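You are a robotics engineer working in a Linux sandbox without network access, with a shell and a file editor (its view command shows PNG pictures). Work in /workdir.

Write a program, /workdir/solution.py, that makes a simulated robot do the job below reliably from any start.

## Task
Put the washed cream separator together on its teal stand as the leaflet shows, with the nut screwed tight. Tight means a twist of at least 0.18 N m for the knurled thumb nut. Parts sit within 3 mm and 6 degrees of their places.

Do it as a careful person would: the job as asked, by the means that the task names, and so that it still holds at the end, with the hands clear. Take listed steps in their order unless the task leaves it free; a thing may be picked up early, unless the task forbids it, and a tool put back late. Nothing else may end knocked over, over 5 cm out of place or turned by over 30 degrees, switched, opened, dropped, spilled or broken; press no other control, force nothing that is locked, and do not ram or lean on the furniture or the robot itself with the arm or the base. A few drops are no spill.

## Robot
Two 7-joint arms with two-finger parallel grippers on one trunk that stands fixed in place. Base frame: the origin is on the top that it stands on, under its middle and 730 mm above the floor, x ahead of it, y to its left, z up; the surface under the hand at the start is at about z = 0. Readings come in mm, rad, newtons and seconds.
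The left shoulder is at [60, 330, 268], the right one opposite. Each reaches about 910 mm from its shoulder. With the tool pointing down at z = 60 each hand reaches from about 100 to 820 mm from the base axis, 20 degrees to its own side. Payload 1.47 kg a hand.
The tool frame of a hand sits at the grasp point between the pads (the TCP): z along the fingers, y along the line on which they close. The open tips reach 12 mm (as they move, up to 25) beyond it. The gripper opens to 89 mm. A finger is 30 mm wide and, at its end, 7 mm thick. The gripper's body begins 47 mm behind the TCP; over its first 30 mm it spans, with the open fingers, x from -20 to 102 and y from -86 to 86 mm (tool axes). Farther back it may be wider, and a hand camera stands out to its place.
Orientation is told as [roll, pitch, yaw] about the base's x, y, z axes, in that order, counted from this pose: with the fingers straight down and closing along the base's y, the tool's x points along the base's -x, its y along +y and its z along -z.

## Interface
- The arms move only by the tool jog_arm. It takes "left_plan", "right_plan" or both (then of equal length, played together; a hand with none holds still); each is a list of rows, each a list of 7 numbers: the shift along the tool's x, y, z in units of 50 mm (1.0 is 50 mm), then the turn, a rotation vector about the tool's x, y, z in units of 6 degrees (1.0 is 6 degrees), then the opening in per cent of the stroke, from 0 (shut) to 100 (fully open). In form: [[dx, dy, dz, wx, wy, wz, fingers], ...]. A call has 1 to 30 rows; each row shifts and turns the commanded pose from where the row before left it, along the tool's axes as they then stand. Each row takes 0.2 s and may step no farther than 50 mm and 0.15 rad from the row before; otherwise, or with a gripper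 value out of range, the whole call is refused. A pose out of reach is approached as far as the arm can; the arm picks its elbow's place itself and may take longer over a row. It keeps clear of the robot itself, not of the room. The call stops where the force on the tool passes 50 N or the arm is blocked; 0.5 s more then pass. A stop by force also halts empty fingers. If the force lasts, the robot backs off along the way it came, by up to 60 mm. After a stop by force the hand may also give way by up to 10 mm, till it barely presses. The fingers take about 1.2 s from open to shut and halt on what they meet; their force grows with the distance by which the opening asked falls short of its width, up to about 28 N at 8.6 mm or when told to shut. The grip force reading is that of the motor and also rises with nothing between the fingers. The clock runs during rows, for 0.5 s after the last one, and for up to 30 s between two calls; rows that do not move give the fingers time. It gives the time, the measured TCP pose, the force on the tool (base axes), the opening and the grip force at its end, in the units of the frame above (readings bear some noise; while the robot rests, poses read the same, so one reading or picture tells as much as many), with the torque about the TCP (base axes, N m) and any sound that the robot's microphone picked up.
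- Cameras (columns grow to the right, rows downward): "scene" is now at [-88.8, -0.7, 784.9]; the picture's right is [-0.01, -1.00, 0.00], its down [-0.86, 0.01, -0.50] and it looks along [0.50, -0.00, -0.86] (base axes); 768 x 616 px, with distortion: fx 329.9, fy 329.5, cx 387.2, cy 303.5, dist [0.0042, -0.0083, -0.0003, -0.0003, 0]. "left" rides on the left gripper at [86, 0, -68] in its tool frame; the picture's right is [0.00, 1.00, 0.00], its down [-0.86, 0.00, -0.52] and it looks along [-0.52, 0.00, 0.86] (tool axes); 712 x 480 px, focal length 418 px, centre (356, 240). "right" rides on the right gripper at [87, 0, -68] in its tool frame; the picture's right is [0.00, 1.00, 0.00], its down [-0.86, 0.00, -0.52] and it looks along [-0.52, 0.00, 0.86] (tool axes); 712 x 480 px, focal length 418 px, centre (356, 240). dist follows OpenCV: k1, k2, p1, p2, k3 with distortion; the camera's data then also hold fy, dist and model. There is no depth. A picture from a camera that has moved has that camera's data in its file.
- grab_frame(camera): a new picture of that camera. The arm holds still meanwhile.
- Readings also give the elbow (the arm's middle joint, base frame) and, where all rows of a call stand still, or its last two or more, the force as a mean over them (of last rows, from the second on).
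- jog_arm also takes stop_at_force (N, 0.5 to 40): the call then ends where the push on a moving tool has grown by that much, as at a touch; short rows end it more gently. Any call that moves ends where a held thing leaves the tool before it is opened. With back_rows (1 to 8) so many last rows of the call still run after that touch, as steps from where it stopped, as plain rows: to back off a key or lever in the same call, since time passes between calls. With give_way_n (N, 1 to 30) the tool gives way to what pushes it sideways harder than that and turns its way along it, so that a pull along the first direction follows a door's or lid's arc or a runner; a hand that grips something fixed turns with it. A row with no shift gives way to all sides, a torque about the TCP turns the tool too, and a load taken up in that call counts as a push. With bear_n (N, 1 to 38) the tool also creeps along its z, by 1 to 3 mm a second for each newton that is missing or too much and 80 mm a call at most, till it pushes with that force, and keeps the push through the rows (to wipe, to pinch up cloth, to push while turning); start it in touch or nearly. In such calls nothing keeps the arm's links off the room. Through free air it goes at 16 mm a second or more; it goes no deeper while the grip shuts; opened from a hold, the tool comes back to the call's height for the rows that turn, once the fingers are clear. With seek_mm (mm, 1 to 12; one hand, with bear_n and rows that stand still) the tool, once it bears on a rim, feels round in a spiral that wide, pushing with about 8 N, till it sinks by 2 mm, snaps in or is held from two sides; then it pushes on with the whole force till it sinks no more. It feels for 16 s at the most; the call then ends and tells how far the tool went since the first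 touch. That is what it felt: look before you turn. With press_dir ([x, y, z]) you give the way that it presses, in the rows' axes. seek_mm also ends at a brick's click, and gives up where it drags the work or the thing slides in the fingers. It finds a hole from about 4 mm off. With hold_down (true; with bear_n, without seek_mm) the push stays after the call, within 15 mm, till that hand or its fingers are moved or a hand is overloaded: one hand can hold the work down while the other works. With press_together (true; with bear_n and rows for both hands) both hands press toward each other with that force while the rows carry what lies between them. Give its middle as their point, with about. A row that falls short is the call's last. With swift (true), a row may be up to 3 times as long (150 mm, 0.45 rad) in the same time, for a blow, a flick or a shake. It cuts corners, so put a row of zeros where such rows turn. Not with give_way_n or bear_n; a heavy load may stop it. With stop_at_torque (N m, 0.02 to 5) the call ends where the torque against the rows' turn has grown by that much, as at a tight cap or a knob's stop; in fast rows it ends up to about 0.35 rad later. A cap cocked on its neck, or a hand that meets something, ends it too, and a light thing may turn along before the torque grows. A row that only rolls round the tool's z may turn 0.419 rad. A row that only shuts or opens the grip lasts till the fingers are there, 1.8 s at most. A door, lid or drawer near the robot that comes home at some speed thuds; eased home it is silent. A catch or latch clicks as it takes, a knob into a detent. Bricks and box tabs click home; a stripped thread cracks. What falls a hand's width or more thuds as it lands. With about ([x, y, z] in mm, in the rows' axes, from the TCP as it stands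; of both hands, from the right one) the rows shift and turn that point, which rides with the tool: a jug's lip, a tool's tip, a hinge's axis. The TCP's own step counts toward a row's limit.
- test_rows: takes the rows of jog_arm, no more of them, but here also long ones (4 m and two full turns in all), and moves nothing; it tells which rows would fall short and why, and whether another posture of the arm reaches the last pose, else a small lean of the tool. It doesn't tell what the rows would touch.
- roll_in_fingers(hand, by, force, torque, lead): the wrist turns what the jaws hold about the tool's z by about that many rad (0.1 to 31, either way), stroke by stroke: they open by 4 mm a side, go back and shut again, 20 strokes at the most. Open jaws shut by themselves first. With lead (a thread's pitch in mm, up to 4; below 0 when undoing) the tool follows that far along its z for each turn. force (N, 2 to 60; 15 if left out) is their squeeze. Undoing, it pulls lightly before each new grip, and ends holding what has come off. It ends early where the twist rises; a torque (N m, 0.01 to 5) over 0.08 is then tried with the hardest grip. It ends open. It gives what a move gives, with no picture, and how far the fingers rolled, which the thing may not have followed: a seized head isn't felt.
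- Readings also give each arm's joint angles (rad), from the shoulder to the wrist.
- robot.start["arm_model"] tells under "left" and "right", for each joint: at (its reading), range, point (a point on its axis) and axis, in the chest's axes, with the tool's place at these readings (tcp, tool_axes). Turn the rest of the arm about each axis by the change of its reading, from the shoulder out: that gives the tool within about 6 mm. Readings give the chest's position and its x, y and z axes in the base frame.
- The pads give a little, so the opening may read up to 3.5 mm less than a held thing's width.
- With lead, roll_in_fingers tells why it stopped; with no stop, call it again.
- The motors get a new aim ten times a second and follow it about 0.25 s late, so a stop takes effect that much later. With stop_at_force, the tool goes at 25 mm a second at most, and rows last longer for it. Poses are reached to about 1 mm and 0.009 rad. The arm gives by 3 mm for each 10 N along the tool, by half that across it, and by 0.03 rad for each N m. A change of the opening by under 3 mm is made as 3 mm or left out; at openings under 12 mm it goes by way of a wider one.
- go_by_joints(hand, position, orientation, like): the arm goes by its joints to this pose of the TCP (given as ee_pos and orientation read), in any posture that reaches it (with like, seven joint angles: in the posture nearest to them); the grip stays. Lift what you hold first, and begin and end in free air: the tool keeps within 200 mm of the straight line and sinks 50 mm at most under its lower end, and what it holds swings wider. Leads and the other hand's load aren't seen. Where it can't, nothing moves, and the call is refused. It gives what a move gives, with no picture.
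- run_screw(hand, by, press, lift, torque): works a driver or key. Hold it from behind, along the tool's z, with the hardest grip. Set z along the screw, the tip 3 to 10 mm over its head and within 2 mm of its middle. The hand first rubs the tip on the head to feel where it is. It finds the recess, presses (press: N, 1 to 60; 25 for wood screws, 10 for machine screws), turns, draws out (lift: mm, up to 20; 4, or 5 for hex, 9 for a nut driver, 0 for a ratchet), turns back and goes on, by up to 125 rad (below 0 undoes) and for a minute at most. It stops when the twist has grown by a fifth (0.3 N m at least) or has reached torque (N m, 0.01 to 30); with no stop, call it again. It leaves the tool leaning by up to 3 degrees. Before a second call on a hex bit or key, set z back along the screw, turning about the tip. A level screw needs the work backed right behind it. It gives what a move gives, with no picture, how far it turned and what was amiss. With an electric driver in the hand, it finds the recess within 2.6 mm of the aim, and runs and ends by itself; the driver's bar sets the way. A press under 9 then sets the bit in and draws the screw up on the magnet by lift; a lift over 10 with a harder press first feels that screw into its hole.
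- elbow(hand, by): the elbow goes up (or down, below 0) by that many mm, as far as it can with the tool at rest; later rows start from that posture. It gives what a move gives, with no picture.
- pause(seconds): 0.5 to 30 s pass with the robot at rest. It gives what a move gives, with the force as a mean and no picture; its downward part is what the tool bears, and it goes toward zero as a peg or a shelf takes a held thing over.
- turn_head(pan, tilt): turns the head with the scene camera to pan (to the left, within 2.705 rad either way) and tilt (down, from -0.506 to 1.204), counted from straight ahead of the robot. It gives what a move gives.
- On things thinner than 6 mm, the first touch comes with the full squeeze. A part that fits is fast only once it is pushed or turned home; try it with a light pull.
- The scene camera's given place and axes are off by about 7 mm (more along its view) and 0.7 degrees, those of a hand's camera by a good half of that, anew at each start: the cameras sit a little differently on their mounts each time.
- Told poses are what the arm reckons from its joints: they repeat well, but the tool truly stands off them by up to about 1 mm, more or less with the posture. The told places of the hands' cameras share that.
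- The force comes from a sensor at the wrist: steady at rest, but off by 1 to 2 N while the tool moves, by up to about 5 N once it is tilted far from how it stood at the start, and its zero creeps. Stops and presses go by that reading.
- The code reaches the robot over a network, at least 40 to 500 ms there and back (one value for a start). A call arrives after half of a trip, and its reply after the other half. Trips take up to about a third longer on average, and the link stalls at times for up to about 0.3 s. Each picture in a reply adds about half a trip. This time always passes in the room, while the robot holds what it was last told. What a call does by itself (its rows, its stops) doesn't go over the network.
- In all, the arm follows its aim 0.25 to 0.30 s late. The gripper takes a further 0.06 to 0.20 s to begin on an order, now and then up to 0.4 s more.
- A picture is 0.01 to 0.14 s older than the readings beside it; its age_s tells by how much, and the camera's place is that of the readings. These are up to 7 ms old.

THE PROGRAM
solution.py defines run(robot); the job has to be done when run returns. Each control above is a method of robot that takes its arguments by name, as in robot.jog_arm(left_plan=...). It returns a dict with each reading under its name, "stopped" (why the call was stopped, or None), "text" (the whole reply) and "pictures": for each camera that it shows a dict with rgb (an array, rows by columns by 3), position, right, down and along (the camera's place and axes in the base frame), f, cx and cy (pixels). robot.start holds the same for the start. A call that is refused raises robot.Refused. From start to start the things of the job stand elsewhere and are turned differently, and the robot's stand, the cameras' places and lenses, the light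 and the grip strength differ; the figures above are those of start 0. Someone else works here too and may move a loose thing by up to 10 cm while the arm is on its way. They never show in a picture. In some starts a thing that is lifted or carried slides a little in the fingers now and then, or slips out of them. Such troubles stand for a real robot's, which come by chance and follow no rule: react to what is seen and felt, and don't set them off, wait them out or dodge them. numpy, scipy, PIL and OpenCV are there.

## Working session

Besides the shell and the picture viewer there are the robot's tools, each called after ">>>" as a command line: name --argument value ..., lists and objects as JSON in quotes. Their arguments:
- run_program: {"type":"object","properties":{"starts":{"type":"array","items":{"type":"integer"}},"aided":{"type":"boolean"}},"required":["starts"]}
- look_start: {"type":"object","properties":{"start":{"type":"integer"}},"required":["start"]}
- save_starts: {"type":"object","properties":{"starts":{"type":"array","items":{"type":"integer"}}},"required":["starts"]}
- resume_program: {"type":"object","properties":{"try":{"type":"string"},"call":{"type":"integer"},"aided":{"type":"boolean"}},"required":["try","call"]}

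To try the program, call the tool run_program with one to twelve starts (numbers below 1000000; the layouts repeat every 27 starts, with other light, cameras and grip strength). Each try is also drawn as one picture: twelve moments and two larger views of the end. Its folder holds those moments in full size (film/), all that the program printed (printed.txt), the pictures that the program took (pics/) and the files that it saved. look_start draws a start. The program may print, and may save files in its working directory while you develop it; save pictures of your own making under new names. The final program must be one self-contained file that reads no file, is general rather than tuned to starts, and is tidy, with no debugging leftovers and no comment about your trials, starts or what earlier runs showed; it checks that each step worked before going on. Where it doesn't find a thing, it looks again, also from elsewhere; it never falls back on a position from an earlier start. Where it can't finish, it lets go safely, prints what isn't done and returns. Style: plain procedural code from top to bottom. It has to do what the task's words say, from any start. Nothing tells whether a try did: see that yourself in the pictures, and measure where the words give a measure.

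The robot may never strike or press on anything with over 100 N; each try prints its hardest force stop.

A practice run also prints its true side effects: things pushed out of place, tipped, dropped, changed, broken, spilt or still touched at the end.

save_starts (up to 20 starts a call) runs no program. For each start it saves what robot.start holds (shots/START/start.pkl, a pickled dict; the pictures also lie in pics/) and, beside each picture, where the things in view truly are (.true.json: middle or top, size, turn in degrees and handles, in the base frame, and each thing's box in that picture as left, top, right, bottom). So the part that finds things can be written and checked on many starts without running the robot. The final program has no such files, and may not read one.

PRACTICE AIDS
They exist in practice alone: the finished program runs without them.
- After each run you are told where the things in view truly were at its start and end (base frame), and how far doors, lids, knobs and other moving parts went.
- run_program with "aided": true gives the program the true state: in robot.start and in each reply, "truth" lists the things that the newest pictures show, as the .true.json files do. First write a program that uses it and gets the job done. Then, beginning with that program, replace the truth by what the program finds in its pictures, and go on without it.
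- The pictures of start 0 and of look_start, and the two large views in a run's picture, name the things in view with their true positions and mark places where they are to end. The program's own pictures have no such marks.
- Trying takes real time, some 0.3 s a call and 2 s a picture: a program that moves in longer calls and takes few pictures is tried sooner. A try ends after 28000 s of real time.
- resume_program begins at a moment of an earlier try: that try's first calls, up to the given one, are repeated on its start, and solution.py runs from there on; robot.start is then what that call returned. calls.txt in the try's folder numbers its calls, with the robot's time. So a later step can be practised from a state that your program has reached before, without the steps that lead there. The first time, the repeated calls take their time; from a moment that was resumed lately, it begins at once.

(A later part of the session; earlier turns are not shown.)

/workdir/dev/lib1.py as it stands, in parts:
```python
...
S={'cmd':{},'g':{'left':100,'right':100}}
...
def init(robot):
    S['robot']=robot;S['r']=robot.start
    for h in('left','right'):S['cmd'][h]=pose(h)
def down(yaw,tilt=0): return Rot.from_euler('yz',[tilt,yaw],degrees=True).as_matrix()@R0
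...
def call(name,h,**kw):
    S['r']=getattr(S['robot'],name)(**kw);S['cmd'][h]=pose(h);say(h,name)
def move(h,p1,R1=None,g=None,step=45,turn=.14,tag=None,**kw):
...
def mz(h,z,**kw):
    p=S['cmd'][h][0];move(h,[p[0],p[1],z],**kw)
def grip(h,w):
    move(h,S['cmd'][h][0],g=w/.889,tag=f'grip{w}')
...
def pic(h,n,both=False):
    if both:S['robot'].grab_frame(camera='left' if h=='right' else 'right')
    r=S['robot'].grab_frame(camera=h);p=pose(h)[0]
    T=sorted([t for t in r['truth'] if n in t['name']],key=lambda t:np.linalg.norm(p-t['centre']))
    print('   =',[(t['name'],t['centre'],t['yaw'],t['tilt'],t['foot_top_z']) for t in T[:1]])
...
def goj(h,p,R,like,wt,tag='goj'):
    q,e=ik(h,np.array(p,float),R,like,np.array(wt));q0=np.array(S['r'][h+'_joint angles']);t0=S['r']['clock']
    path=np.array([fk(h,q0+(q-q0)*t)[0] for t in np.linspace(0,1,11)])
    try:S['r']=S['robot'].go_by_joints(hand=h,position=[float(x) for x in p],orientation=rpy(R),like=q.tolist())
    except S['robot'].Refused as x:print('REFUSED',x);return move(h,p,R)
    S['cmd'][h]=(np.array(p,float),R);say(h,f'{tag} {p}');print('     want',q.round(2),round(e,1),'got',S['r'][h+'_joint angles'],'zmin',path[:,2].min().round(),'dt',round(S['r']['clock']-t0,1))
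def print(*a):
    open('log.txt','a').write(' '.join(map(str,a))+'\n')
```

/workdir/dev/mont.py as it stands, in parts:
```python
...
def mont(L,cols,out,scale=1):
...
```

```bash
cd /workdir && cat dev/measure.py && cat dev/arm.py && cat dev/tri.py dev/geo.py dev/mont.py && diff dev/lib1.py solution.py
```

```text
import numpy as np,cv2,glob,pickle
from tri import load
from mont import mont
from scipy.optimize import least_squares
from scipy.spatial.transform import Rotation as Rot
from scipy.ndimage import map_coordinates
F=[f[:-4] for f in sorted(glob.glob('../runs/005_start0/pics/*.png'))[3:]]
pics=[load(f) for f in F]
for p,f in zip(pics,F):
    p['h']=0 if 'left' in f else 1
    p['img']=cv2.GaussianBlur(p['rgb'].astype(np.float32),(0,0),0.7)
    p['R']=Rot.from_matrix(np.array([p['right'],p['down'],p['along']])).as_matrix()
# name: xy, views, profile (r,z abs, fit?)
M={
'stand':((419,-65),[4,5,6,7,8,9,12],[(68,14,0),(58,86,0),(51,88,0),(51,103,1),(46.5,103,1),(46.5,88,0),(10,88,0),(10,93,0),(32,93,0),(32,100,1),(23.8,100,1),(23.3,103,1),(6,103,1),(5.5,179,1),(0,179,0)]),
'nut':((532,35),[7,8,9,10,12,4],[(14,12,1),(14,24,1),(5.5,25,1),(5.5,12,1)]),
'float':((480,111),[10,11,12,7,8],[(0,12,0),(27.5,13,1),(27.5,26,1),(0,28,0)]),
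'cream':((329,134),[16,17,18,13,14,15],[(46,12,0),(51,18,1),(51,48,1),(46.5,48,1),(46.5,20,0),(40,20,0),(20,38,1),(19.9,37,0)]),
'chamber':((236,311),[19,20,21,22],[(46,12,0),(51,18,1),(51,52,1),(46.5,52,1),(46.5,20,1),(3.5,16,1)]),
'tank':((124,169),[22,23,24],[(46,12,0),(70,40,0),(73,90,0),(75,91,1),(75,94,1),(70,94,1),(66,42,0),(42,18,0),(10,18,0),(10.5,38,1),(6.5,38,1),(6.5,18,0)]),
'skim':((224,42),[25,26,27,18],[(46,12,0),(51,18,1),(51,70,1),(46.5,70,1),(46.5,50,0),(40,50,0),(21,68,1),(20.9,67,0)]),
'seal':((631,-57),[28,29,38],[(29.5,26,1),(29.5,29,1),(25,29,1),(25,26,0),(23,26,0),(22.5,32,1),(0,32,0)]),
'dist':((695,-117),[30,31,39],[(25,12,0),(25,15,1),(11.7,25,1),(10,24,0),(10,57,1),(7.5,58,1),(7,24,0)]),
'disc':((624,-194),[32,33,40],[(26,30,1),(14,43,1),(11,43,1),(11,40,0),(9.5,40,0),(9.2,46,1),(0,46,0)]),
'hood':((752,-314),[34,35,41],[(30,12,1),(30,47,1),(18,60,1),(17.5,77,1),(6.7,77,1),(6.7,60,1)]),
'brass':((681,-391),[36,37,42],[(26,30,1),(13,43,1),(13,57,1),(10.5,58,1),(10.5,40,0)]),
}
def occluded(X,eye,prof,c):
    o=X-np.r_[c,0];d=eye-X;d/=np.linalg.norm(d,axis=1)[:,None]
    hit=np.zeros(len(X),bool)
    for (r0,z0),(r1,z1) in zip(prof[:-1],prof[1:]):
        if abs(z1-z0)<1e-2:z1=z0+1e-2
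        k=(r1-r0)/(z1-z0);rr=r0+k*(o[:,2]-z0)
        a=d[:,0]**2+d[:,1]**2-(k*d[:,2])**2;b=o[:,0]*d[:,0]+o[:,1]*d[:,1]-rr*k*d[:,2];cc=o[:,0]**2+o[:,1]**2-rr**2
        D=b*b-a*cc
        for s in(-1,1):
            t=(-b+s*np.sqrt(np.maximum(D,0)))/a;z=o[:,2]+t*d[:,2]
            hit|=(D>0)&(t>0.8)&((z-z0)*(z-z1)<=0)
    return hit
def proj(p,cal,X):
    Y=(X-p['position'])@p['R'].T-cal[:3];Y=Y@Rot.from_rotvec(cal[3:6]/100).as_matrix()
    xy=Y[:,:2]/Y[:,2:]
    xy=xy*(1+cal[7]/100*(xy**2).sum(1,keepdims=True))
    return xy*p['f']*(1+cal[6]/100)+[p['cx']-.5,p['cy']-.5]
x0=[0]*16;idx={}
for n,(c,vs,pr) in M.items():
    idx[n]=len(x0);x0+=list(c)+[v for r,z,f in pr for v in (r,z)]
x0=np.array(x0,float);x=x0.copy()
def get(x,n):
    i=idx[n];return x[i:i+2],x[i+2:i+2+2*len(M[n][2])].reshape(-1,2)
def pts(x,n,k,a):
    c,pr=get(x,n);return np.c_[c[0]+pr[k,0]*np.cos(a),c[1]+pr[k,0]*np.sin(a),pr[k,1]]
for it,w in enumerate([14,10,6,4,3,3,3,3,2.5,2.5]):
    obs=[]
    for n,(c,vs,pr0) in M.items():
        c,pr=get(x,n)
        ks=[i for i,q in enumerate(pr0) if q[2]]
        k=np.repeat(ks,60);a=np.tile(np.arange(60)*np.pi/30,len(ks))
        for v in vs:
            p=pics[v];cal=x[8*p['h']:8*p['h']+8]
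            X=pts(x,n,k,a);uv=proj(p,cal,X);t=proj(p,cal,pts(x,n,k,a+.01))-uv;t/=np.linalg.norm(t,axis=1)[:,None];nn=t[:,::-1]*[1,-1]
            ok=~occluded(X,p['position'],pr,c)&(uv[:,0]>15)&(uv[:,0]<697)&(uv[:,1]>15)&(uv[:,1]<465)&~((uv[:,1]>310)&(abs(uv[:,0]-356)>140))
            s=np.arange(-w,w+.01,.25);q=uv[:,None]+nn[:,None]*s[None,:,None]
            g=np.sqrt(sum(np.gradient(map_coordinates(p['img'][...,ch],[q[...,1],q[...,0]],order=3,prefilter=False),axis=1)**2 for ch in range(3)))*4
            j=(g*np.exp(-(s/w)**2*(1 if it<8 else 0))).argmax(1);ok&=(g[np.arange(len(j)),j]>6)&(j>0)&(j<len(s)-1)
            obs.append((n,v,k[ok],a[ok],nn[ok],(uv+nn*s[j][:,None])[ok]))
    wt=np.full(len(x),0.3 if it>3 else 20.);wt[:16]=0.2
    wt[[6,7,14,15]]=1000
    if it<5:wt[[3,4,5,11,12,13]]=3
    def res(x):
        return np.concatenate([((proj(pics[v],x[8*pics[v]['h']:][:8],pts(x,n,k,a))-m)*nn).sum(1) for n,v,k,a,nn,m in obs])
    r=res(x);J=np.array([(res(x+np.eye(len(x))[i]*.01)-r)/.01 for i in range(len(x))]).T
    dx=np.zeros(len(x))
    for _ in range(20):
        e=r+J@dx;W=1/(1+(e/(w/5))**2)
        dx=-np.linalg.solve(J.T@(J*W[:,None])+np.diag(wt**2),J.T@(W*r)+wt**2*(x-x0))
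    x=x+dx
    print(it,np.median(abs(e)).round(2),x[:16].round(2))
for n in M:
    c,pr=get(x,n);print(n,c.round(1),[tuple(q.round(1).tolist()) for q,f in zip(pr,M[n][2]) if f[2]])
pickle.dump(x[:16],open('cal005.pkl','wb'))
out=[]
for n,v in [('stand',5),('stand',6),('cream',17),('tank',24),('skim',26),('chamber',21),('hood',41),('dist',39)]:
    p=pics[v];im=cv2.resize(p['rgb'][...,::-1],None,fx=2,fy=2,interpolation=cv2.INTER_CUBIC)
    for o in obs:
        if o[:2]==(n,v):
            for u in proj(p,x[8*p['h']:][:8],pts(x,n,o[2],o[3])):cv2.circle(im,tuple(np.round(u*2+.5).astype(int)),1,(255,0,255),-1)
    out.append(im[::-1,::-1][200:760,430:1030])
mont(out,4,'a.png',.8)
import pickle,numpy as np,cv2
MODEL=pickle.load(open('/workdir/shots/0/start.pkl','rb'))['arm_model']
def chain(h,q):
    m=MODEL[h];R=np.eye(3);t=np.zeros(3);pts=[];axs=[]
    for a,b,ax,pt in zip(q,m['at'],m['axis'],m['point']):
        pts.append(R@pt+t);axs.append(R@ax);Q=cv2.Rodrigues(np.array(ax)*(a-b))[0];t=t+R@(pt-Q@pt);R=R@Q
    c=np.array([0,0,268.])
    return R@m['tcp']+t+c,R@np.array(m['tool_axes']).T,np.array(pts)+c,np.array(axs)
def caps(q):
    p,R,P,A=chain('right',q)
    S=P[0];E=P[3];W=P[5]
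    return [(S-A[1]*75,S+A[1]*5,48),(S-A[1]*80,S-A[1]*65+A[2]*120,46),(S+A[2]*110,S+A[2]*215,46),(S+A[2]*215,E+A[3]*45,46),(E+A[3]*45,E-A[3]*45,44),(W-A[4]*290,W-A[4]*150,40),(W-A[4]*150,W,45),(W,P[6],40)]
if __name__=='__main__':
    from tri import load,proj
    from mont import mont
    import glob
    Q=pickle.load(open(glob.glob('../runs/010_start0/**/q.pkl',recursive=True)[0],'rb'));f=sorted(glob.glob('../runs/010_start0/pics/*.png'))[3:9];out=[]
    for i in [0,2,4,1,3,5]:
        p=load(f[i][:-4]);im=p['rgb'][...,::-1].copy()
        for a,b,r in caps(Q[i//2]):
            u=proj(p,[a,b]).astype(int);cv2.line(im,tuple(u[0]),tuple(u[1]),(255,0,255))
            for x,v in zip((a,b),u):cv2.circle(im,tuple(v),int(abs(r*p['f']/((x-p['position'])@p['along']))),(0,0,255))
        out.append(im[::-1,::-1] if i%2 else im[50:530,:712])
    mont(out,3,'a.png',.85)
import cv2,json,numpy as np,sys
def load(path):
    p=json.load(open(path+'.json'));p['rgb']=cv2.imread(path+'.png')[...,::-1].copy()
    for k in ['position','right','down','along']:p[k]=np.array(p[k],float)
    return p
def P(p):
    R=np.array([p['right'],p['down'],p['along']]);K=np.array([[p['f'],0,p['cx']],[0,p.get('fy',p['f']),p['cy']],[0,0,1]])
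    return K@np.c_[R,-R@p['position']]
def proj(p,X):
    X=np.asarray(X,float);h=X@P(p)[:,:3].T+P(p)[:,3];return h[...,:2]/h[...,2:]
def tri(ps,uvs):
    A=[]
    for p,(u,v) in zip(ps,uvs):
        M=P(p);A+= [u*M[2]-M[0],v*M[2]-M[1]]
    A=np.array(A);return np.linalg.lstsq(A[:,:3],-A[:,3],rcond=None)[0]
if __name__=='__main__':
    a=load('runs/004_start0/pics/011_left');b=load('runs/004_start0/pics/018_left')
    s=cv2.SIFT_create();ka,da=s.detectAndCompute(a['rgb'],None);kb,db=s.detectAndCompute(b['rgb'],None)
    X=[]
    for m,n in cv2.BFMatcher().knnMatch(da,db,k=2):
        if m.distance<0.7*n.distance:
            x=tri([a,b],[ka[m.queryIdx].pt,kb[m.trainIdx].pt])
            if np.linalg.norm(proj(a,x)-ka[m.queryIdx].pt)<2 and np.linalg.norm(x-[415,-480,150])<300:X.append(x)
    X=np.array(X)
    for i in range(5):
        c=X.mean(0);n=np.linalg.svd(X-c)[2][2];e=(X-c)@n;X=X[abs(e)<2.5*e.std()]
    print(len(X),c,n,e.std())
    from geo import ray
    for p,u,v in [(a,701,81),(b,524,443),(a,0,155),(b,440,370),(b,322,365),(b,195,365)]:
        d=ray(p,u,v);print(p['position']+d*((c-p['position'])@n)/(d@n))
import pickle,numpy as np,cv2,json
def ray(p,u,v):
    d=np.array(p['along'])+np.array(p['right'])*(u-p['cx'])/p['f']+np.array(p['down'])*(v-p['cy'])/p.get('fy',p['f'])
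    return d/np.linalg.norm(d)
def onz(p,u,v,z):
    d=ray(p,u,v);o=np.array(p['position']);return o+d*(z-o[2])/d[2]
if __name__=='__main__':
    d=pickle.load(open('shots/0/start.pkl','rb'));p=d['pictures']['scene']
    for u,v,z in [(502,335,5),(560,215,5),(621,317,280),(664,181,280),(585,370,0)]: print(onz(p,u,v,z))
    for s in range(27):
        d=pickle.load(open(f'shots/{s}/start.pkl','rb'))
        print(s,d['left_joint angles'],d['right_joint angles'],d['head pan, tilt'],d['chest position'],[ (round(p['f']),p['cx'],p['cy'],'dist' in p) for p in d['pictures'].values()])
import cv2,numpy as np,sys,glob
def mont(L,cols,out,scale=1):
    L=list(L)
    h=max(x.shape[0] for x in L);w=max(x.shape[1] for x in L)
    L=[cv2.copyMakeBorder(x,0,h-x.shape[0],0,w-x.shape[1],cv2.BORDER_CONSTANT) for x in L]
    while len(L)%cols:L.append(L[0]*0)
    m=np.vstack([np.hstack(L[i:i+cols]) for i in range(0,len(L),cols)])
    if scale!=1:m=cv2.resize(m,None,fx=scale,fy=scale,interpolation=cv2.INTER_CUBIC if scale>1 else cv2.INTER_AREA)
    cv2.imwrite(out,m)
69a70,79
> def run(robot):
>     init(robot);h='right'
>     move('left',[480,200,300],down(20))
>     goj(h,[631,-57,300],down(137),[.5,.5,0,1.6,0,1,1],[.01,.01,1,.01,.01,.01,.01])
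>     grip(h,72)
>     for z,w in [(42,57),(42,54),(42,51),(42,48)]:
>         mz(h,70);mz(h,z,step=10,stop_at_force=4);grip(h,w)
>         for d in [2,4,6,10,30]:
>             mz(h,z+d,step=1,tag='up');pic(h,'seal')
>         mz(h,z+3,step=4,stop_at_force=4);grip(h,72);pic(h,'seal')
```

View /workdir/start0/pics/000_scene.png

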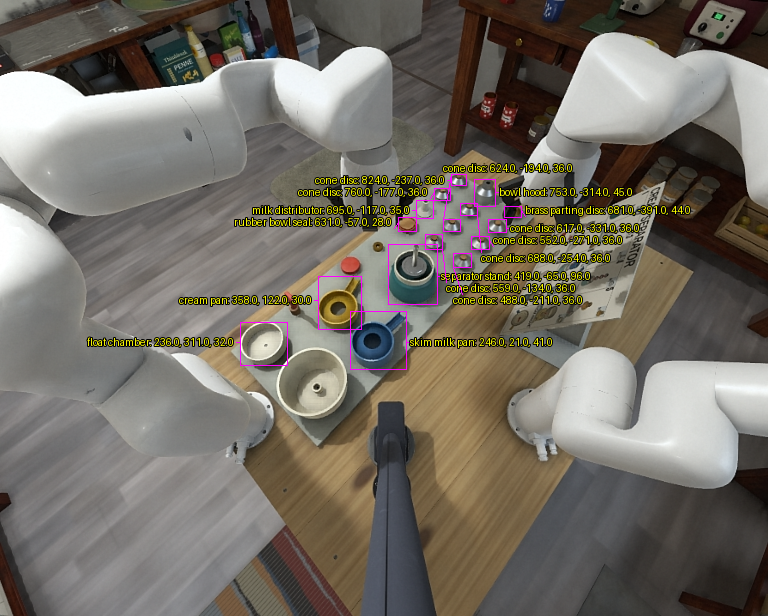

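```bash
cd /workdir/dev && python -c "
import glob,cv2
from mont import mont
F=sorted(glob.glob('../runs/005_start0/pics/*.png'))[3:]
print(len(F))
mont([cv2.imread(F[i])[::-1,::-1] for i in [5,17,20,24,26,38]],3,'a.png',.9)
"; ls ../runs/004_start0/pics | head -50
```

```text
43
000_left.json
000_left.png
000_right.json
000_right.png
000_scene.json
000_scene.png
002_scene.json
002_scene.png
004_left.json
004_left.png
006_left.json
006_left.png
009_left.json
009_left.png
011_left.json
011_left.png
013_left.json
013_left.png
016_left.json
016_left.png
018_left.json
018_left.png
```

View /workdir/dev/a.png

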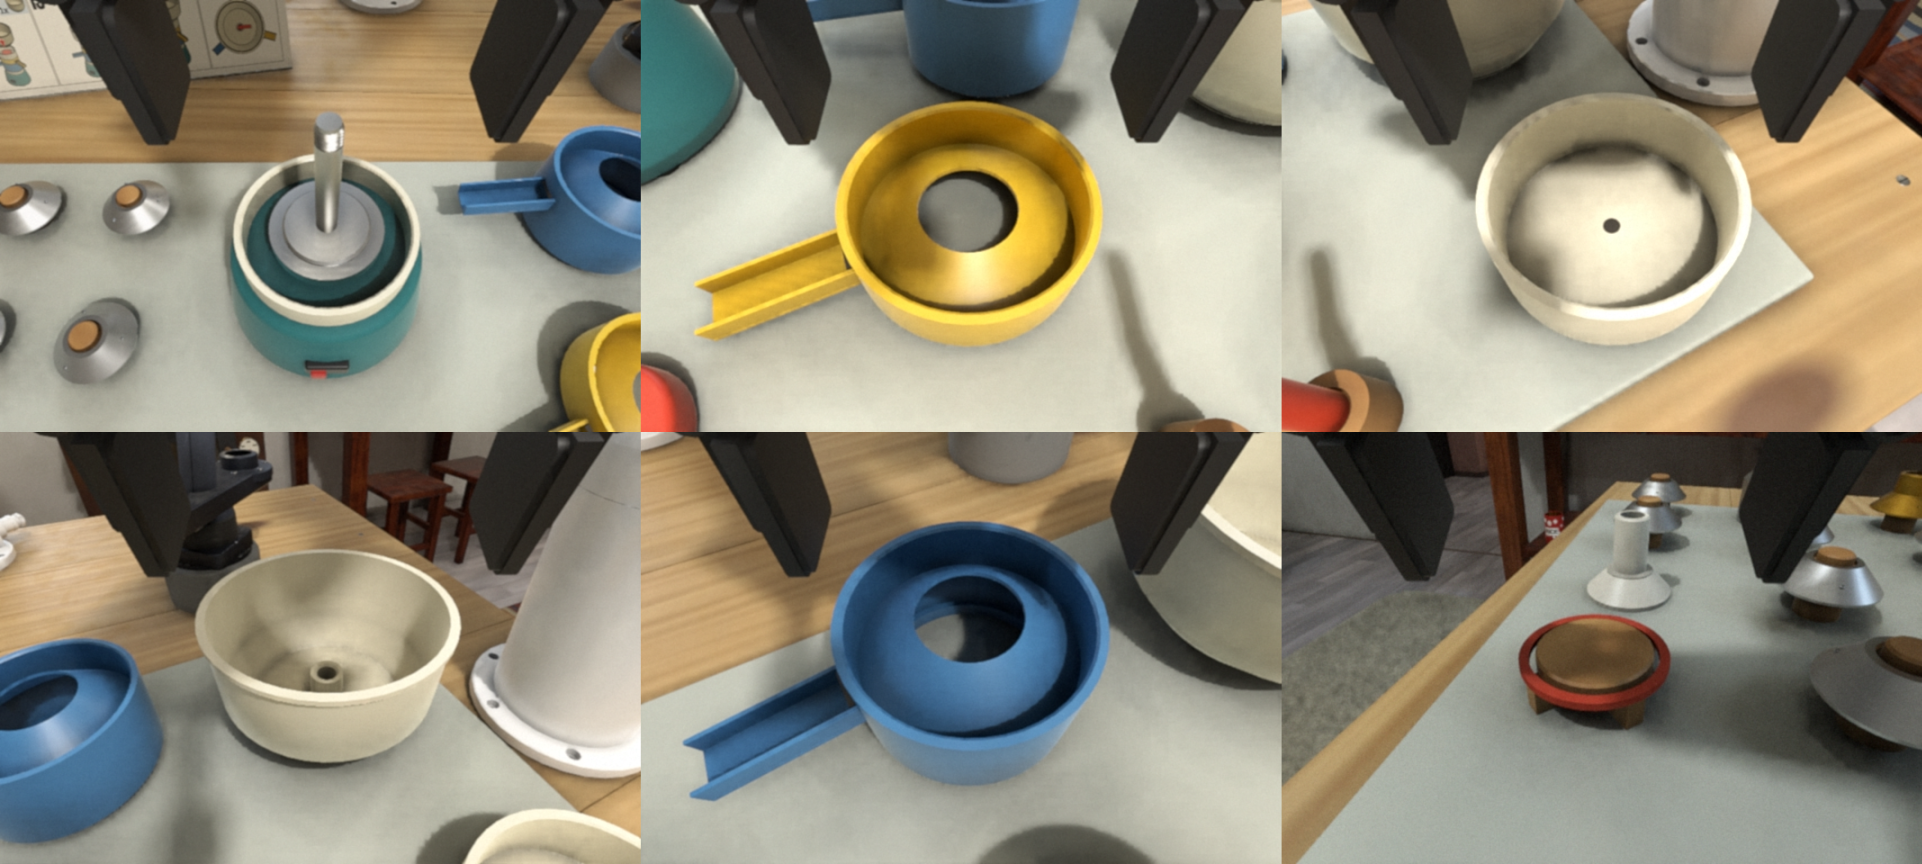

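```bash
cd /workdir && cat runs/011_start0/log.txt | cut -c1-200 | head -40; grep -n -i -A12 "seal" runs/007_start0/printed.txt | cut -c1-220 | head -40
```

```text
goj [631, -57, 300] [631.3, -57.0, 300.0] [0.0, 0.2, 137.1] F [0.0, -0.4, 0.3] w 88.8 0.1
     want [ 0.45  0.62 -0.01  0.97  0.    1.55  1.19] 0.0 got [0.459, 0.621, -0.021, 0.969, 0.009, 1.552, 1.192] zmin 300.0 dt 5.2
grip72 [631.2, -57.0, 299.7] [0.1, 0.2, 137.1] F [0.2, -0.1, 0.1] w 72.0 0.1
grip57 [631.3, -57.3, 42.2] [0.1, 0.2, 137.1] F [0.0, -0.1, 0.2] w 58.8 4.5
up [631.1, -57.0, 44.7] [0.0, 0.2, 137.1] F [0.0, 0.0, 0.0] w 58.8 4.5
   = [('rubber bowl seal', [631.0, -57.0, 30.0], 137.0, 1, [28.0, 32.0])]
up [631.1, -57.5, 46.7] [0.0, 0.2, 137.1] F [0.0, -0.1, 0.0] w 58.4 2.9
   = [('rubber bowl seal', [631.0, -57.0, 31.0], 137.0, 1, [29.0, 32.0])]
up [631.1, -57.3, 48.5] [0.1, 0.2, 137.1] F [0.0, 0.1, 0.0] w 58.0 1.8
   = [('rubber bowl seal', [631.0, -57.0, 30.0], 137.0, 1, [28.0, 32.0])]
up [631.0, -57.5, 52.0] [0.1, 0.2, 137.1] F [0.0, -0.1, 0.0] w 56.8 0.1 stopped in row 4 (right hand): the held thing left the tool
   = [('rubber bowl seal', [630.0, -57.0, 28.0], 137.0, 0, [26.0, 29.0])]
up [630.8, -57.9, 71.9] [0.1, 0.2, 137.1] F [0.1, -0.1, -0.2] w 56.8 0.1
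   = [('rubber bowl seal', [630.0, -57.0, 28.0], 137.0, 0, [26.0, 29.0])]
grip72 [630.5, -57.2, 44.5] [0.1, 0.2, 137.1] F [0.0, -0.1, 0.1] w 72.0 0.0
   = [('rubber bowl seal', [626.0, -62.0, 26.0], 138.0, 25, [12.0, 40.0])]
grip54 [631.3, -57.6, 41.6] [0.1, 0.2, 137.1] F [0.2, -0.2, 0.1] w 54.0 0.1
up [631.5, -57.5, 44.1] [0.0, 0.2, 137.1] F [0.1, -0.1, 0.0] w 54.0 0.1
   = [('rubber bowl seal', [626.0, -62.0, 26.0], 138.0, 25, [12.0, 40.0])]
up [631.3, -57.6, 45.6] [0.1, 0.2, 137.1] F [0.0, -0.2, 0.0] w 54.0 0.2
   = [('rubber bowl seal', [626.0, -62.0, 26.0], 138.0, 25, [12.0, 40.0])]
up [631.1, -57.7, 48.1] [0.1, 0.2, 137.1] F [0.0, -0.1, 0.0] w 54.0 0.1
   = [('rubber bowl seal', [626.0, -62.0, 26.0], 138.0, 25, [12.0, 40.0])]
up [631.0, -57.9, 51.5] [0.1, 0.2, 137.1] F [-0.1, -0.1, 0.0] w 54.0 0.2
   = [('rubber bowl seal', [626.0, -62.0, 26.0], 138.0, 25, [12.0, 40.0])]
up [630.7, -57.5, 71.8] [0.1, 0.2, 137.1] F [0.0, -0.3, 0.0] w 54.0 0.0
   = [('rubber bowl seal', [626.0, -62.0, 26.0], 138.0, 25, [12.0, 40.0])]
grip72 [631.4, -57.4, 44.1] [0.1, 0.2, 137.1] F [0.0, -0.3, 0.2] w 72.0 0.0
   = [('rubber bowl seal', [626.0, -62.0, 26.0], 138.0, 25, [12.0, 40.0])]
grip51 [631.0, -57.4, 41.5] [0.1, 0.2, 137.1] F [-0.1, -0.3, 0.4] w 50.8 0.1
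up [631.4, -57.5, 44.1] [0.1, 0.2, 137.1] F [0.1, -0.1, 0.2] w 50.8 0.0
   = [('rubber bowl seal', [626.0, -62.0, 26.0], 138.0, 25, [12.0, 40.0])]
up [631.1, -57.6, 46.2] [0.1, 0.2, 137.1] F [-0.1, -0.2, -0.2] w 50.8 0.0
   = [('rubber bowl seal', [626.0, -62.0, 26.0], 138.0, 25, [12.0, 40.0])]
up [631.0, -57.4, 47.8] [0.1, 0.2, 137.1] F [-0.1, -0.3, 0.0] w 50.8 0.0
   = [('rubber bowl seal', [626.0, -62.0, 26.0], 138.0, 25, [12.0, 40.0])]
up [631.1, -57.6, 51.4] [0.1, 0.2, 137.1] F [0.0, -0.2, -0.1] w 50.8 0.1
   = [('rubber bowl seal', [626.0, -62.0, 26.0], 138.0, 25, [12.0, 40.0])]
up [630.7, -56.9, 71.5] [0.1, 0.2, 137.1] F [0.0, -0.2, 0.0] w 50.8 0.0
   = [('rubber bowl seal', [626.0, -62.0, 26.0], 138.0, 25, [12.0, 40.0])]
```

```bash
cd /workdir && ls runs/00[6789]_start0; for r in 006 007 008 009; do echo == $r; cat runs/${r}_start0/log.txt runs/${r}_start0/printed.txt 2>/dev/null | head -24 | cut -c1-230; done
```

```text
runs/006_start0:
calls.txt
film
film.png
pics
printed.txt
solution.py

runs/007_start0:
calls.txt
film
film.png
motion.pkl
pics
printed.txt
solution.py

runs/008_start0:
calls.txt
film
film.png
pics
printed.txt
solution.py

runs/009_start0:
calls.txt
film
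film.png
pics
printed.txt
solution.py
== 006
 6.4 [440.8, 58.9, 230.8] [-0.002, -0.592, -1.743] F [0.6, -1.1, 0.5] T [0.21, 0.06, -0.1] w 88.8 0.0 q [0.016, -0.096, 0.36, 2.231, 0.745, 1.012, 1.361] []
above 14.6 [629.8, -57.1, 99.9] [0.007, 0.0, 2.393] F [-0.4, 0.1, -0.2] T [-0.03, -0.05, -0.01] w 88.8 0.2 q [1.038, 0.892, -0.876, 1.405, 0.702, 1.178, 0.822] []
above 16.3 [630.8, -56.6, 99.6] [-0.007, 0.0, 2.393] F [0.0, -0.1, 0.1] T [0.02, 0.01, 0.0] w 88.8 0.0 q [1.04, 0.887, -0.874, 1.419, 0.709, 1.159, 0.815] []
above 17.3 [630.7, -56.9, 99.4] [0.007, 0.0, 2.393] F [0.1, 0.0, 0.0] T [0.01, 0.02, -0.01] w 88.8 0.1 q [1.033, 0.895, -0.874, 1.401, 0.702, 1.178, 0.822] []
pause 19.1 [630.9, -56.6, 99.5] [0.005, 0.0, 2.393] F [-0.1, -0.2, 0.1] T [0.03, 0.0, -0.02] w 88.8 0.1 q [1.035, 0.895, -0.874, 1.401, 0.702, 1.178, 0.822] []
pause 21.0 [630.9, -56.6, 99.5] [0.005, 0.0, 2.393] F [-0.1, -0.1, 0.1] T [0.02, -0.01, -0.02] w 88.8 0.1 q [1.035, 0.895, -0.874, 1.401, 0.702, 1.176, 0.822] []
grip100 22.1 [630.9, -56.6, 99.5] [0.005, 0.0, 2.393] F [0.1, 0.0, 0.1] T [0.0, 0.02, -0.02] w 88.8 0.1 q [1.035, 0.895, -0.874, 1.401, 0.702, 1.176, 0.822] []
grip100 23.4 [630.9, -56.6, 99.5] [0.005, 0.0, 2.393] F [-0.1, 0.0, 0.1] T [0.0, 0.0, -0.02] w 88.8 0.1 q [1.035, 0.895, -0.874, 1.401, 0.702, 1.178, 0.822] []
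small 24.4 [630.9, -56.6, 99.5] [0.005, 0.0, 2.393] F [0.0, -0.2, 0.0] T [0.03, 0.02, -0.02] w 88.8 0.1 q [1.035, 0.895, -0.874, 1.401, 0.702, 1.178, 0.822] []
small 25.4 [630.9, -56.6, 99.5] [0.005, 0.0, 2.393] F [0.0, 0.0, 0.1] T [0.01, 0.0, -0.02] w 88.8 0.0 q [1.035, 0.895, -0.874, 1.401, 0.702, 1.178, 0.822] []
small 26.5 [632.0, -57.7, 99.4] [0.005, 0.0, 2.393] F [0.1, 0.0, 0.0] T [0.0, 0.03, -0.02] w 88.8 0.1 q [1.03, 0.897, -0.873, 1.398, 0.702, 1.178, 0.82] []
small 27.5 [632.0, -57.7, 99.4] [0.005, 0.0, 2.393] F [0.0, 0.0, 0.0] T [0.0, 0.02, -0.02] w 88.8 0.1 q [1.031, 0.895, -0.873, 1.398, 0.702, 1.178, 0.82] []
small 28.5 [630.7, -56.4, 99.3] [0.005, 0.0, 2.395] F [0.0, -0.1, 0.1] T [0.0, 0.0, -0.02] w 88.8 0.1 q [1.035, 0.895, -0.874, 1.401, 0.702, 1.176, 0.822] []
small 29.5 [630.9, -56.7, 99.4] [0.005, 0.0, 2.393] F [0.1, -0.2, 0.2] T [0.02, 0.02, -0.01] w 88.8 0.0 q [1.033, 0.895, -0.874, 1.401, 0.702, 1.176, 0.822] []
grip80 31.1 [631.0, -56.7, 100.3] [0.005, 0.0, 2.393] F [0.2, -0.2, 0.2] T [0.03, 0.04, 0.0] w 70.9 0.1 q [1.035, 0.894, -0.874, 1.4, 0.702, 1.178, 0.824] []
down 32.8 [631.7, -57.3, 43.4] [-0.003, 0.0, 2.384] F [0.2, 0.0, 0.1] T [0.01, 0.03, -0.01] w 70.9 0.2 q [1.011, 0.962, -0.812, 1.438, 0.75, 1.065, 0.801] []
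down 33.8 [630.4, -56.9, 44.1] [-0.003, 0.0, 2.393] F [0.3, -0.3, -0.1] T [0.05, 0.03, -0.01] w 70.9 0.0 q [1.014, 0.956, -0.812, 1.443, 0.749, 1.061, 0.794] []
[([631.0, -57.0, 28.0], [59.0, 59.0, 3.0], 137.0, 0, [26.0, 29.0])]
grip70 36.1 [630.4, -57.0, 43.9] [-0.003, 0.0, 2.393] F [0.2, -0.3, 0.0] T [0.04, 0.02, -0.02] w 62.0 0.1 q [1.014, 0.956, -0.812, 1.443, 0.749, 1.063, 0.794] []
grip66 37.3 [630.5, -57.0, 44.0] [-0.003, 0.0, 2.393] F [0.2, -0.4, 0.1] T [0.06, 0.03, -0.02] w 58.8 0.0 q [1.014, 0.956, -0.812, 1.443, 0.749, 1.063, 0.794] []
grip62 38.5 [630.5, -57.0, 44.1] [-0.003, 0.0, 2.393] F [0.2, -0.3, 0.3] T [0.04, 0.02, -0.01] w 58.8 9.6 q [1.014, 0.956, -0.812, 1.443, 0.749, 1.063, 0.794] []
[([631.0, -57.0, 28.0], [59.0, 59.0, 3.0], 137.0, 0, [26.0, 29.0])]
stopped stopped in row 3 (right hand): the held thing left the tool; the commanded pose is now the measured one
up 41.2 [631.3, -57.0, 83.2] [0.003, 0.002, 2.394] F [0.1, -0.5, 0.1] T [0.06, 0.01, -0.02] w 54.9 0.0 q [1.035, 0.916, -0.866, 1.417, 0.723, 1.145, 0.81] ['stopped in row 3 (right hand): the held thing left the tool; the commande
== 007
== 008
gw [549.7, -200.2, 349.9] [-0.1, 0.0, -178.2] F [0.1, 0.0, -0.1] w 88.8 0.2
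gw [549.7, -200.2, 349.9] [-0.1, 0.0, -178.2] F [0.1, 0.0, 0.0] w 88.8 0.0
gw [549.7, -200.2, 349.9] [-0.1, 0.0, -178.2] F [0.1, -0.1, -0.1] w 88.8 0.1
gw [550.8, -200.0, 349.9] [-0.1, 0.0, -178.2] F [-0.1, -0.1, -0.1] w 88.8 0.1
gw [550.8, -200.0, 350.0] [-0.1, 0.0, -178.2] F [-0.1, -0.1, -0.1] w 88.8 0.0
gw [550.8, -200.0, 350.0] [-0.1, 0.0, -178.2] F [0.0, -0.2, -0.1] w 88.8 0.1
gw [550.8, -200.0, 350.0] [-0.1, 0.0, -178.2] F [0.0, -0.1, -0.2] w 88.8 0.0
gw [550.8, -200.0, 350.0] [-0.1, 0.0, -178.2] F [-0.1, -0.1, -0.1] w 88.8 0.1
to [631. -58. 230.] [631.6, -59.6, 230.9] [0.2, 30.0, -178.1] F [-0.6, 0.1, 0.1] w 72.0 0.0
seal [631.9, -57.9, 45.8] [0.2, 30.0, -178.1] F [-0.5, -0.1, 0.4] w 72.0 0.1
grip55 [631.7, -57.9, 46.0] [0.2, 30.0, -178.1] F [-0.8, -0.1, 0.9] w 58.8 9.0
to [631. -58.  70.] [631.1, -57.4, 68.4] [0.0, 30.0, -178.1] F [-0.9, 0.1, -0.1] w 54.9 0.0 stopped in row 5 (right hand): the held thing left the tool
up [631.5, -57.6, 259.3] [0.1, 30.0, -178.1] F [-0.7, -0.3, 0.2] w 54.9 0.1
   = [('rubber bowl seal', [631.0, -58.0, 28.0], 136.0, 0, [26.0, 29.0])]
over [418.8, -65.1, 214.1] [0.1, 30.1, -178.1] F [-0.6, -0.3, 0.0] w 54.9 0.1
   = [('rubber bowl seal', [631.0, -58.0, 28.0], 136.0, 0, [26.0, 29.0])]
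down [417.8, -64.8, 127.5] [0.0, 30.1, -178.1] F [-0.7, -0.2, 0.4] w 54.9 0.1 stopped in row 24 (right hand): TOUCH
   = [('rubber bowl seal', [631.0, -58.0, 28.0], 136.0, 0, [26.0, 29.0])]
grip72 [418.1, -64.6, 127.7] [0.0, 30.0, -178.1] F [-0.5, -0.2, 0.4] w 72.0 0.0
   = [('rubber bowl seal', [631.0, -58.0, 28.0], 136.0, 0, [26.0, 29.0])]
to [ 695. -118.  230.] [694.4, -117.8, 231.8] [0.2, 0.1, -178.1] F [0.0, -0.2, 0.1] w 40.0 0.1
distr [694.7, -118.7, 62.9] [0.3, 0.2, -178.1] F [0.1, 0.0, 0.1] w 40.0 0.1 the right upper arm leant on something, up to 31 N hardest press of base, trunk or arm so far: 31 N
grip0 [695.2, -119.0, 63.4] [0.3, 0.0, -178.3] F [0.1, -0.5, 0.3] w 18.5 28.1 the right upper arm leant on something, up to 33 N hardest press of base, trunk or arm so far: 33 N
to [ 695. -118.   84.] [694.4, -118.3, 85.7] [0.3, -0.2, -178.2] F [0.0, -0.2, -0.3] w 18.5 27.9 the right upper arm leant on something, up to 32 N hardest press of base, trunk or arm so far: 33 N
== 009
goj [419, -65, 260] [418.8, -64.6, 259.5] [-0.1, 0.2, -177.7] F [0.0, -0.1, -0.1] w 88.8 0.1
     want [ 2.83  0.16 -2.24  2.05  0.13  1.19  0.49] 0.0 got [2.679, 0.202, -2.115, 2.058, 0.187, 1.192, 0.447] zmin 182.0 dt 4.4
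   q [2.81, -0.791, -2.4, 1.216, -0.794, 0.78, 0.49] [294.0, -373.1, 446.9]
jog [823.8, -237.0, 120.3] [0.1, 33.9, -178.1] F [-0.8, -0.1, 0.2] w 88.8 0.0
   q [2.801, -0.963, -2.461, 1.323, -1.049, 0.557, 0.695] [320.0, -387.0, 402.1]
   q [2.768, -0.826, -2.309, 1.204, -0.88, 0.817, 0.52] [297.0, -381.1, 441.0]
   q [2.89, 0.663, -2.182, 2.515, 0.304, 0.571, 0.476] [-81.0, -249.0, 518.0]
jog [418.9, -65.0, 259.9] [0.1, 33.8, -178.1] F [-0.6, 0.0, 0.3] w 88.8 0.0
   q [2.89, 0.661, -2.182, 2.515, 0.304, 0.571, 0.476] [-80.9, -249.9, 517.9]
   q [2.89, 0.661, -2.182, 2.515, 0.304, 0.571, 0.476] [-80.9, -249.9, 517.9]
   q [2.543, 0.257, -2.004, 2.053, 0.248, 1.211, 0.4] [42.9, -261.0, 557.0]
jog [418.2, -64.7, 219.5] [0.1, -0.1, -177.9] F [0.1, 0.0, 0.1] w 88.8 0.1
   q [2.538, 0.188, -1.957, 2.138, 0.197, 1.086, 0.445] [58.0, -269.8, 559.9]
   q [2.546, 0.26, -2.009, 2.056, 0.25, 1.208, 0.398] [42.1, -261.0, 557.1]
   q [2.356, -0.445, -2.306, 1.595, -0.358, 1.009, 0.082] [199.0, -413.9, 517.0]
jog [680.7, -390.6, 120.3] [-0.1, 14.2, -178.2] F [-0.3, -0.1, 0.8] w 88.8 0.0
   q [2.423, -0.593, -2.436, 1.787, -0.522, 0.691, 0.192] [230.9, -434.0, 489.0]
   q [2.367, -0.431, -2.327, 1.602, -0.344, 1.004, 0.075] [198.1, -410.9, 518.9]
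   q [2.646, 0.536, -2.098, 2.248, 0.412, 0.988, 0.304] [-29.9, -229.9, 534.1]
jog [418.8, -65.0, 260.3] [-0.1, 14.1, -178.2] F [-0.2, -0.1, 0.0] w 88.8 0.1
   q [2.646, 0.536, -2.098, 2.248, 0.412, 0.988, 0.304] [-29.9, -229.9, 534.1]
   q [2.646, 0.536, -2.098, 2.248, 0.412, 0.988, 0.304] [-29.9, -229.9, 534.1]
   q [2.41, 0.188, -2.204, 2.065, 0.162, 1.19, 0.101] [69.9, -282.1, 562.0]
jog [488.3, -212.6, 100.6] [0.1, 0.0, -178.0] F [0.0, -0.2, 0.3] w 88.8 0.1
```

```bash
cd /workdir && grep -n -B3 -A3 "seal" runs/009_start0/printed.txt | cut -c1-220 | head -50; cat > dev/e.py <<'E'
def run(robot):
    init(robot);h='right'
    move('left',[480,200,300],down(20))
    goj(h,[631,-57,300],down(137),[.5,.5,0,1.6,0,1,1],[.01,.01,1,.01,.01,.01,.01])
    grip(h,72)
    for z,w in [(40,50),(40,52),(40,47)]:
        mz(h,70);mz(h,z,step=10,stop_at_force=4);grip(h,w)
        for d in [3,6,10,30]:
            mz(h,z+d,step=1,tag='up');pic(h,'seal')
        call('pause',h,seconds=5);pic(h,'seal')
        if S['r'][h+'_grasp_force']<.3: grip(h,72)
        mz(h,z+5,step=4,stop_at_force=4);grip(h,72);pic(h,'seal')
E
cat dev/lib1.py dev/e.py > solution.py
```

```text
42-     want [ 3.   -0.8  -2.2   1.27 -0.63  1.38  0.74] 0.0 got [2.981, -0.817, -2.149, 1.269, -0.67, 1.393, 0.754] zmin 200.0 dt 3.0
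43-grip72 [630.4, -57.5, 200.5] [0.0, 0.0, -178.0] F [0.1, -0.3, 0.1] w 72.0 0.0
44-down [631.0, -57.2, 42.2] [0.0, 0.0, -177.9] F [-0.1, -0.3, 0.1] w 72.0 0.0
45:   = [('rubber bowl seal', [631.0, -57.0, 28.0], 137.0, 0, [26.0, 29.0])]
46-grip0 [631.1, -57.6, 42.6] [0.0, 0.0, -178.0] F [-0.1, -0.5, 0.3] w 58.8 27.5
47:   = [('rubber bowl seal', [631.0, -58.0, 28.0], 137.0, 0, [26.0, 29.0])]
48-up [630.9, -57.5, 44.8] [0.0, 0.0, -178.0] F [0.0, -0.3, 0.1] w 58.8 27.3
49:   = [('rubber bowl seal', [631.0, -58.0, 30.0], 137.0, 0, [28.0, 31.0])]
50-up [631.8, -56.9, 49.5] [-0.1, 0.2, -178.0] F [-2.1, -1.3, 5.4] w 46.0 28.4
51:   = [('rubber bowl seal', [630.0, -57.0, 33.0], 134.0, 0, [31.0, 34.0])]
52-up [631.8, -56.9, 49.5] [-0.1, 0.2, -178.0] F [1.0, 1.2, -1.1] w 46.0 27.6
53:   = [('rubber bowl seal', [630.0, -57.0, 33.0], 134.0, 0, [31.0, 34.0])]
54-up [631.5, -58.1, 49.8] [0.0, 0.1, -178.1] F [9.8, 5.9, -21.9] w 46.0 27.1
55:   = [('rubber bowl seal', [630.0, -58.0, 33.0], 133.0, 0, [31.0, 34.0])]
56-up [631.7, -57.5, 81.9] [-0.1, 0.0, -178.0] F [0.0, -0.4, 0.1] w 0.4 1.5 stopped in row 7 (right hand): the held thing left the tool
57:   = [('rubber bowl seal', [634.0, -57.0, 26.0], 130.0, 25, [10.0, 42.0])]
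58-to [631.7 -57.5  43. ] [632.2, -57.2, 55.7] [-0.1, 0.0, -178.0] F [0.5, -0.2, 0.7] w 0.0 22.5 stopped in row 9 (right hand): TOUCH
59-grip72 [631.4, -57.6, 55.5] [-0.1, 0.1, -178.3] F [0.1, -0.5, 0.1] w 72.0 0.1
60-down [631.7, -57.1, 43.1] [0.5, 0.2, -178.4] F [-3.1, -2.4, 9.5] w 73.6 3.6 the right upper arm leant on something, up to 6 N
61:   = [('rubber bowl seal', [630.0, -63.0, 27.0], 137.0, 27, [8.0, 47.0])]
62-grip54 [633.0, -62.9, 46.8] [1.7, -0.2, -178.7] F [-9.6, -12.1, 18.2] w 57.2 9.3 the right upper arm leant on something, up to 8 N
63:   = [('rubber bowl seal', [630.0, -63.0, 27.0], 138.0, 28, [8.0, 47.0])]
64-up [633.0, -63.1, 47.0] [1.5, -0.2, -178.6] F [-8.4, -11.6, 15.3] w 56.8 8.5
65:   = [('rubber bowl seal', [630.0, -63.0, 27.0], 138.0, 28, [8.0, 47.0])]
66-up [633.0, -63.3, 47.1] [1.3, -0.2, -178.5] F [-7.1, -10.8, 12.2] w 56.4 7.3
67:   = [('rubber bowl seal', [630.0, -63.0, 27.0], 138.0, 28, [8.0, 47.0])]
68-up [632.9, -63.8, 47.0] [1.1, -0.2, -178.4] F [-5.0, -10.3, 7.1] w 56.0 6.3
69:   = [('rubber bowl seal', [630.0, -63.0, 27.0], 138.0, 28, [8.0, 47.0])]
70-up [632.0, -58.4, 56.6] [0.0, -0.1, -178.0] F [0.6, -0.8, 0.6] w 54.0 0.0
71:   = [('rubber bowl seal', [628.0, -57.0, 26.0], 138.0, 26, [7.0, 45.0])]
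72-up [631.7, -57.3, 77.4] [-0.1, 0.0, -178.1] F [0.0, -0.5, -0.2] w 54.0 0.0
73:   = [('rubber bowl seal', [628.0, -57.0, 26.0], 138.0, 26, [7.0, 45.0])]
74-to [631.7 -57.5  39. ] [631.9, -57.2, 53.3] [0.0, -0.1, -178.1] F [0.1, -0.6, 0.7] w 54.0 0.1 stopped in row 9 (right hand): TOUCH
75-grip72 [631.9, -57.0, 53.3] [-0.1, 0.0, -178.1] F [0.0, -0.4, 0.2] w 72.0 0.2
76-                                                                                                                                                                                                                         
```

>>> run_program --starts '[0]' --aided true

```text
start 0: the program ran to its end; ended at 83 s after 53 calls; force stops 0; side effects: none; picture: runs/012_start0/film.png
truly, at the start (base frame, mm): separator stand middle [419.0, -65.0, 96.0], turned 137.0 degrees; rubber bowl seal middle [631.0, -57.0, 28.0], turned 137.0 degrees; milk distributor middle [695.0, -117.0, 35.0], turned 137.0 degrees; cone disc middle [760.0, -177.0, 36.0], turned 137.0 degrees; cone disc middle [824.0, -237.0, 36.0], turned 137.0 degrees; cone disc middle [559.0, -134.0, 36.0], turned 137.0 degrees; cone disc middle [624.0, -194.0, 36.0], turned 137.0 degrees; cone disc middle [688.0, -254.0, 36.0], turned 137.0 degrees; cone disc middle [488.0, -211.0, 36.0], turned 137.0 degrees; cone disc middle [552.0, -271.0, 36.0], turned 137.0 degrees; cone disc middle [617.0, -331.0, 36.0], turned 137.0 degrees; brass parting disc middle [681.0, -391.0, 44.0], turned 137.0 degrees; bowl hood middle [753.0, -314.0, 45.0], turned 137.0 degrees; skim milk pan middle [246.0, 21.0, 41.0], turned -43.0 degrees; cream pan middle [358.0, 122.0, 30.0], turned -23.0 degrees; float chamber middle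 [236.0, 311.0, 32.0], turned 137.0 degrees
truly, at the end (base frame, mm): separator stand middle [419.0, -65.0, 96.0], turned 137.0 degrees; rubber bowl seal middle [629.0, -57.0, 28.0], turned 148.0 degrees; milk distributor middle [695.0, -117.0, 35.0], turned 137.0 degrees; cone disc middle [760.0, -177.0, 36.0], turned 137.0 degrees; cone disc middle [824.0, -237.0, 36.0], turned 137.0 degrees; cone disc middle [559.0, -134.0, 36.0], turned 137.0 degrees; cone disc middle [624.0, -194.0, 36.0], turned 137.0 degrees; cone disc middle [688.0, -254.0, 36.0], turned 137.0 degrees; cone disc middle [488.0, -211.0, 36.0], turned 137.0 degrees; cone disc middle [552.0, -271.0, 36.0], turned 137.0 degrees; cone disc middle [617.0, -331.0, 36.0], turned 137.0 degrees; brass parting disc middle [681.0, -391.0, 44.0], turned 137.0 degrees; bowl hood middle [753.0, -314.0, 45.0], turned 137.0 degrees; skim milk pan middle [246.0, 21.0, 41.0], turned -43.0 degrees; cream pan middle [358.0, 122.0, 30.0], turned -23.0 degrees; float chamber middle [236.0, 311.0, 32.0], turned 137.0 degrees
```

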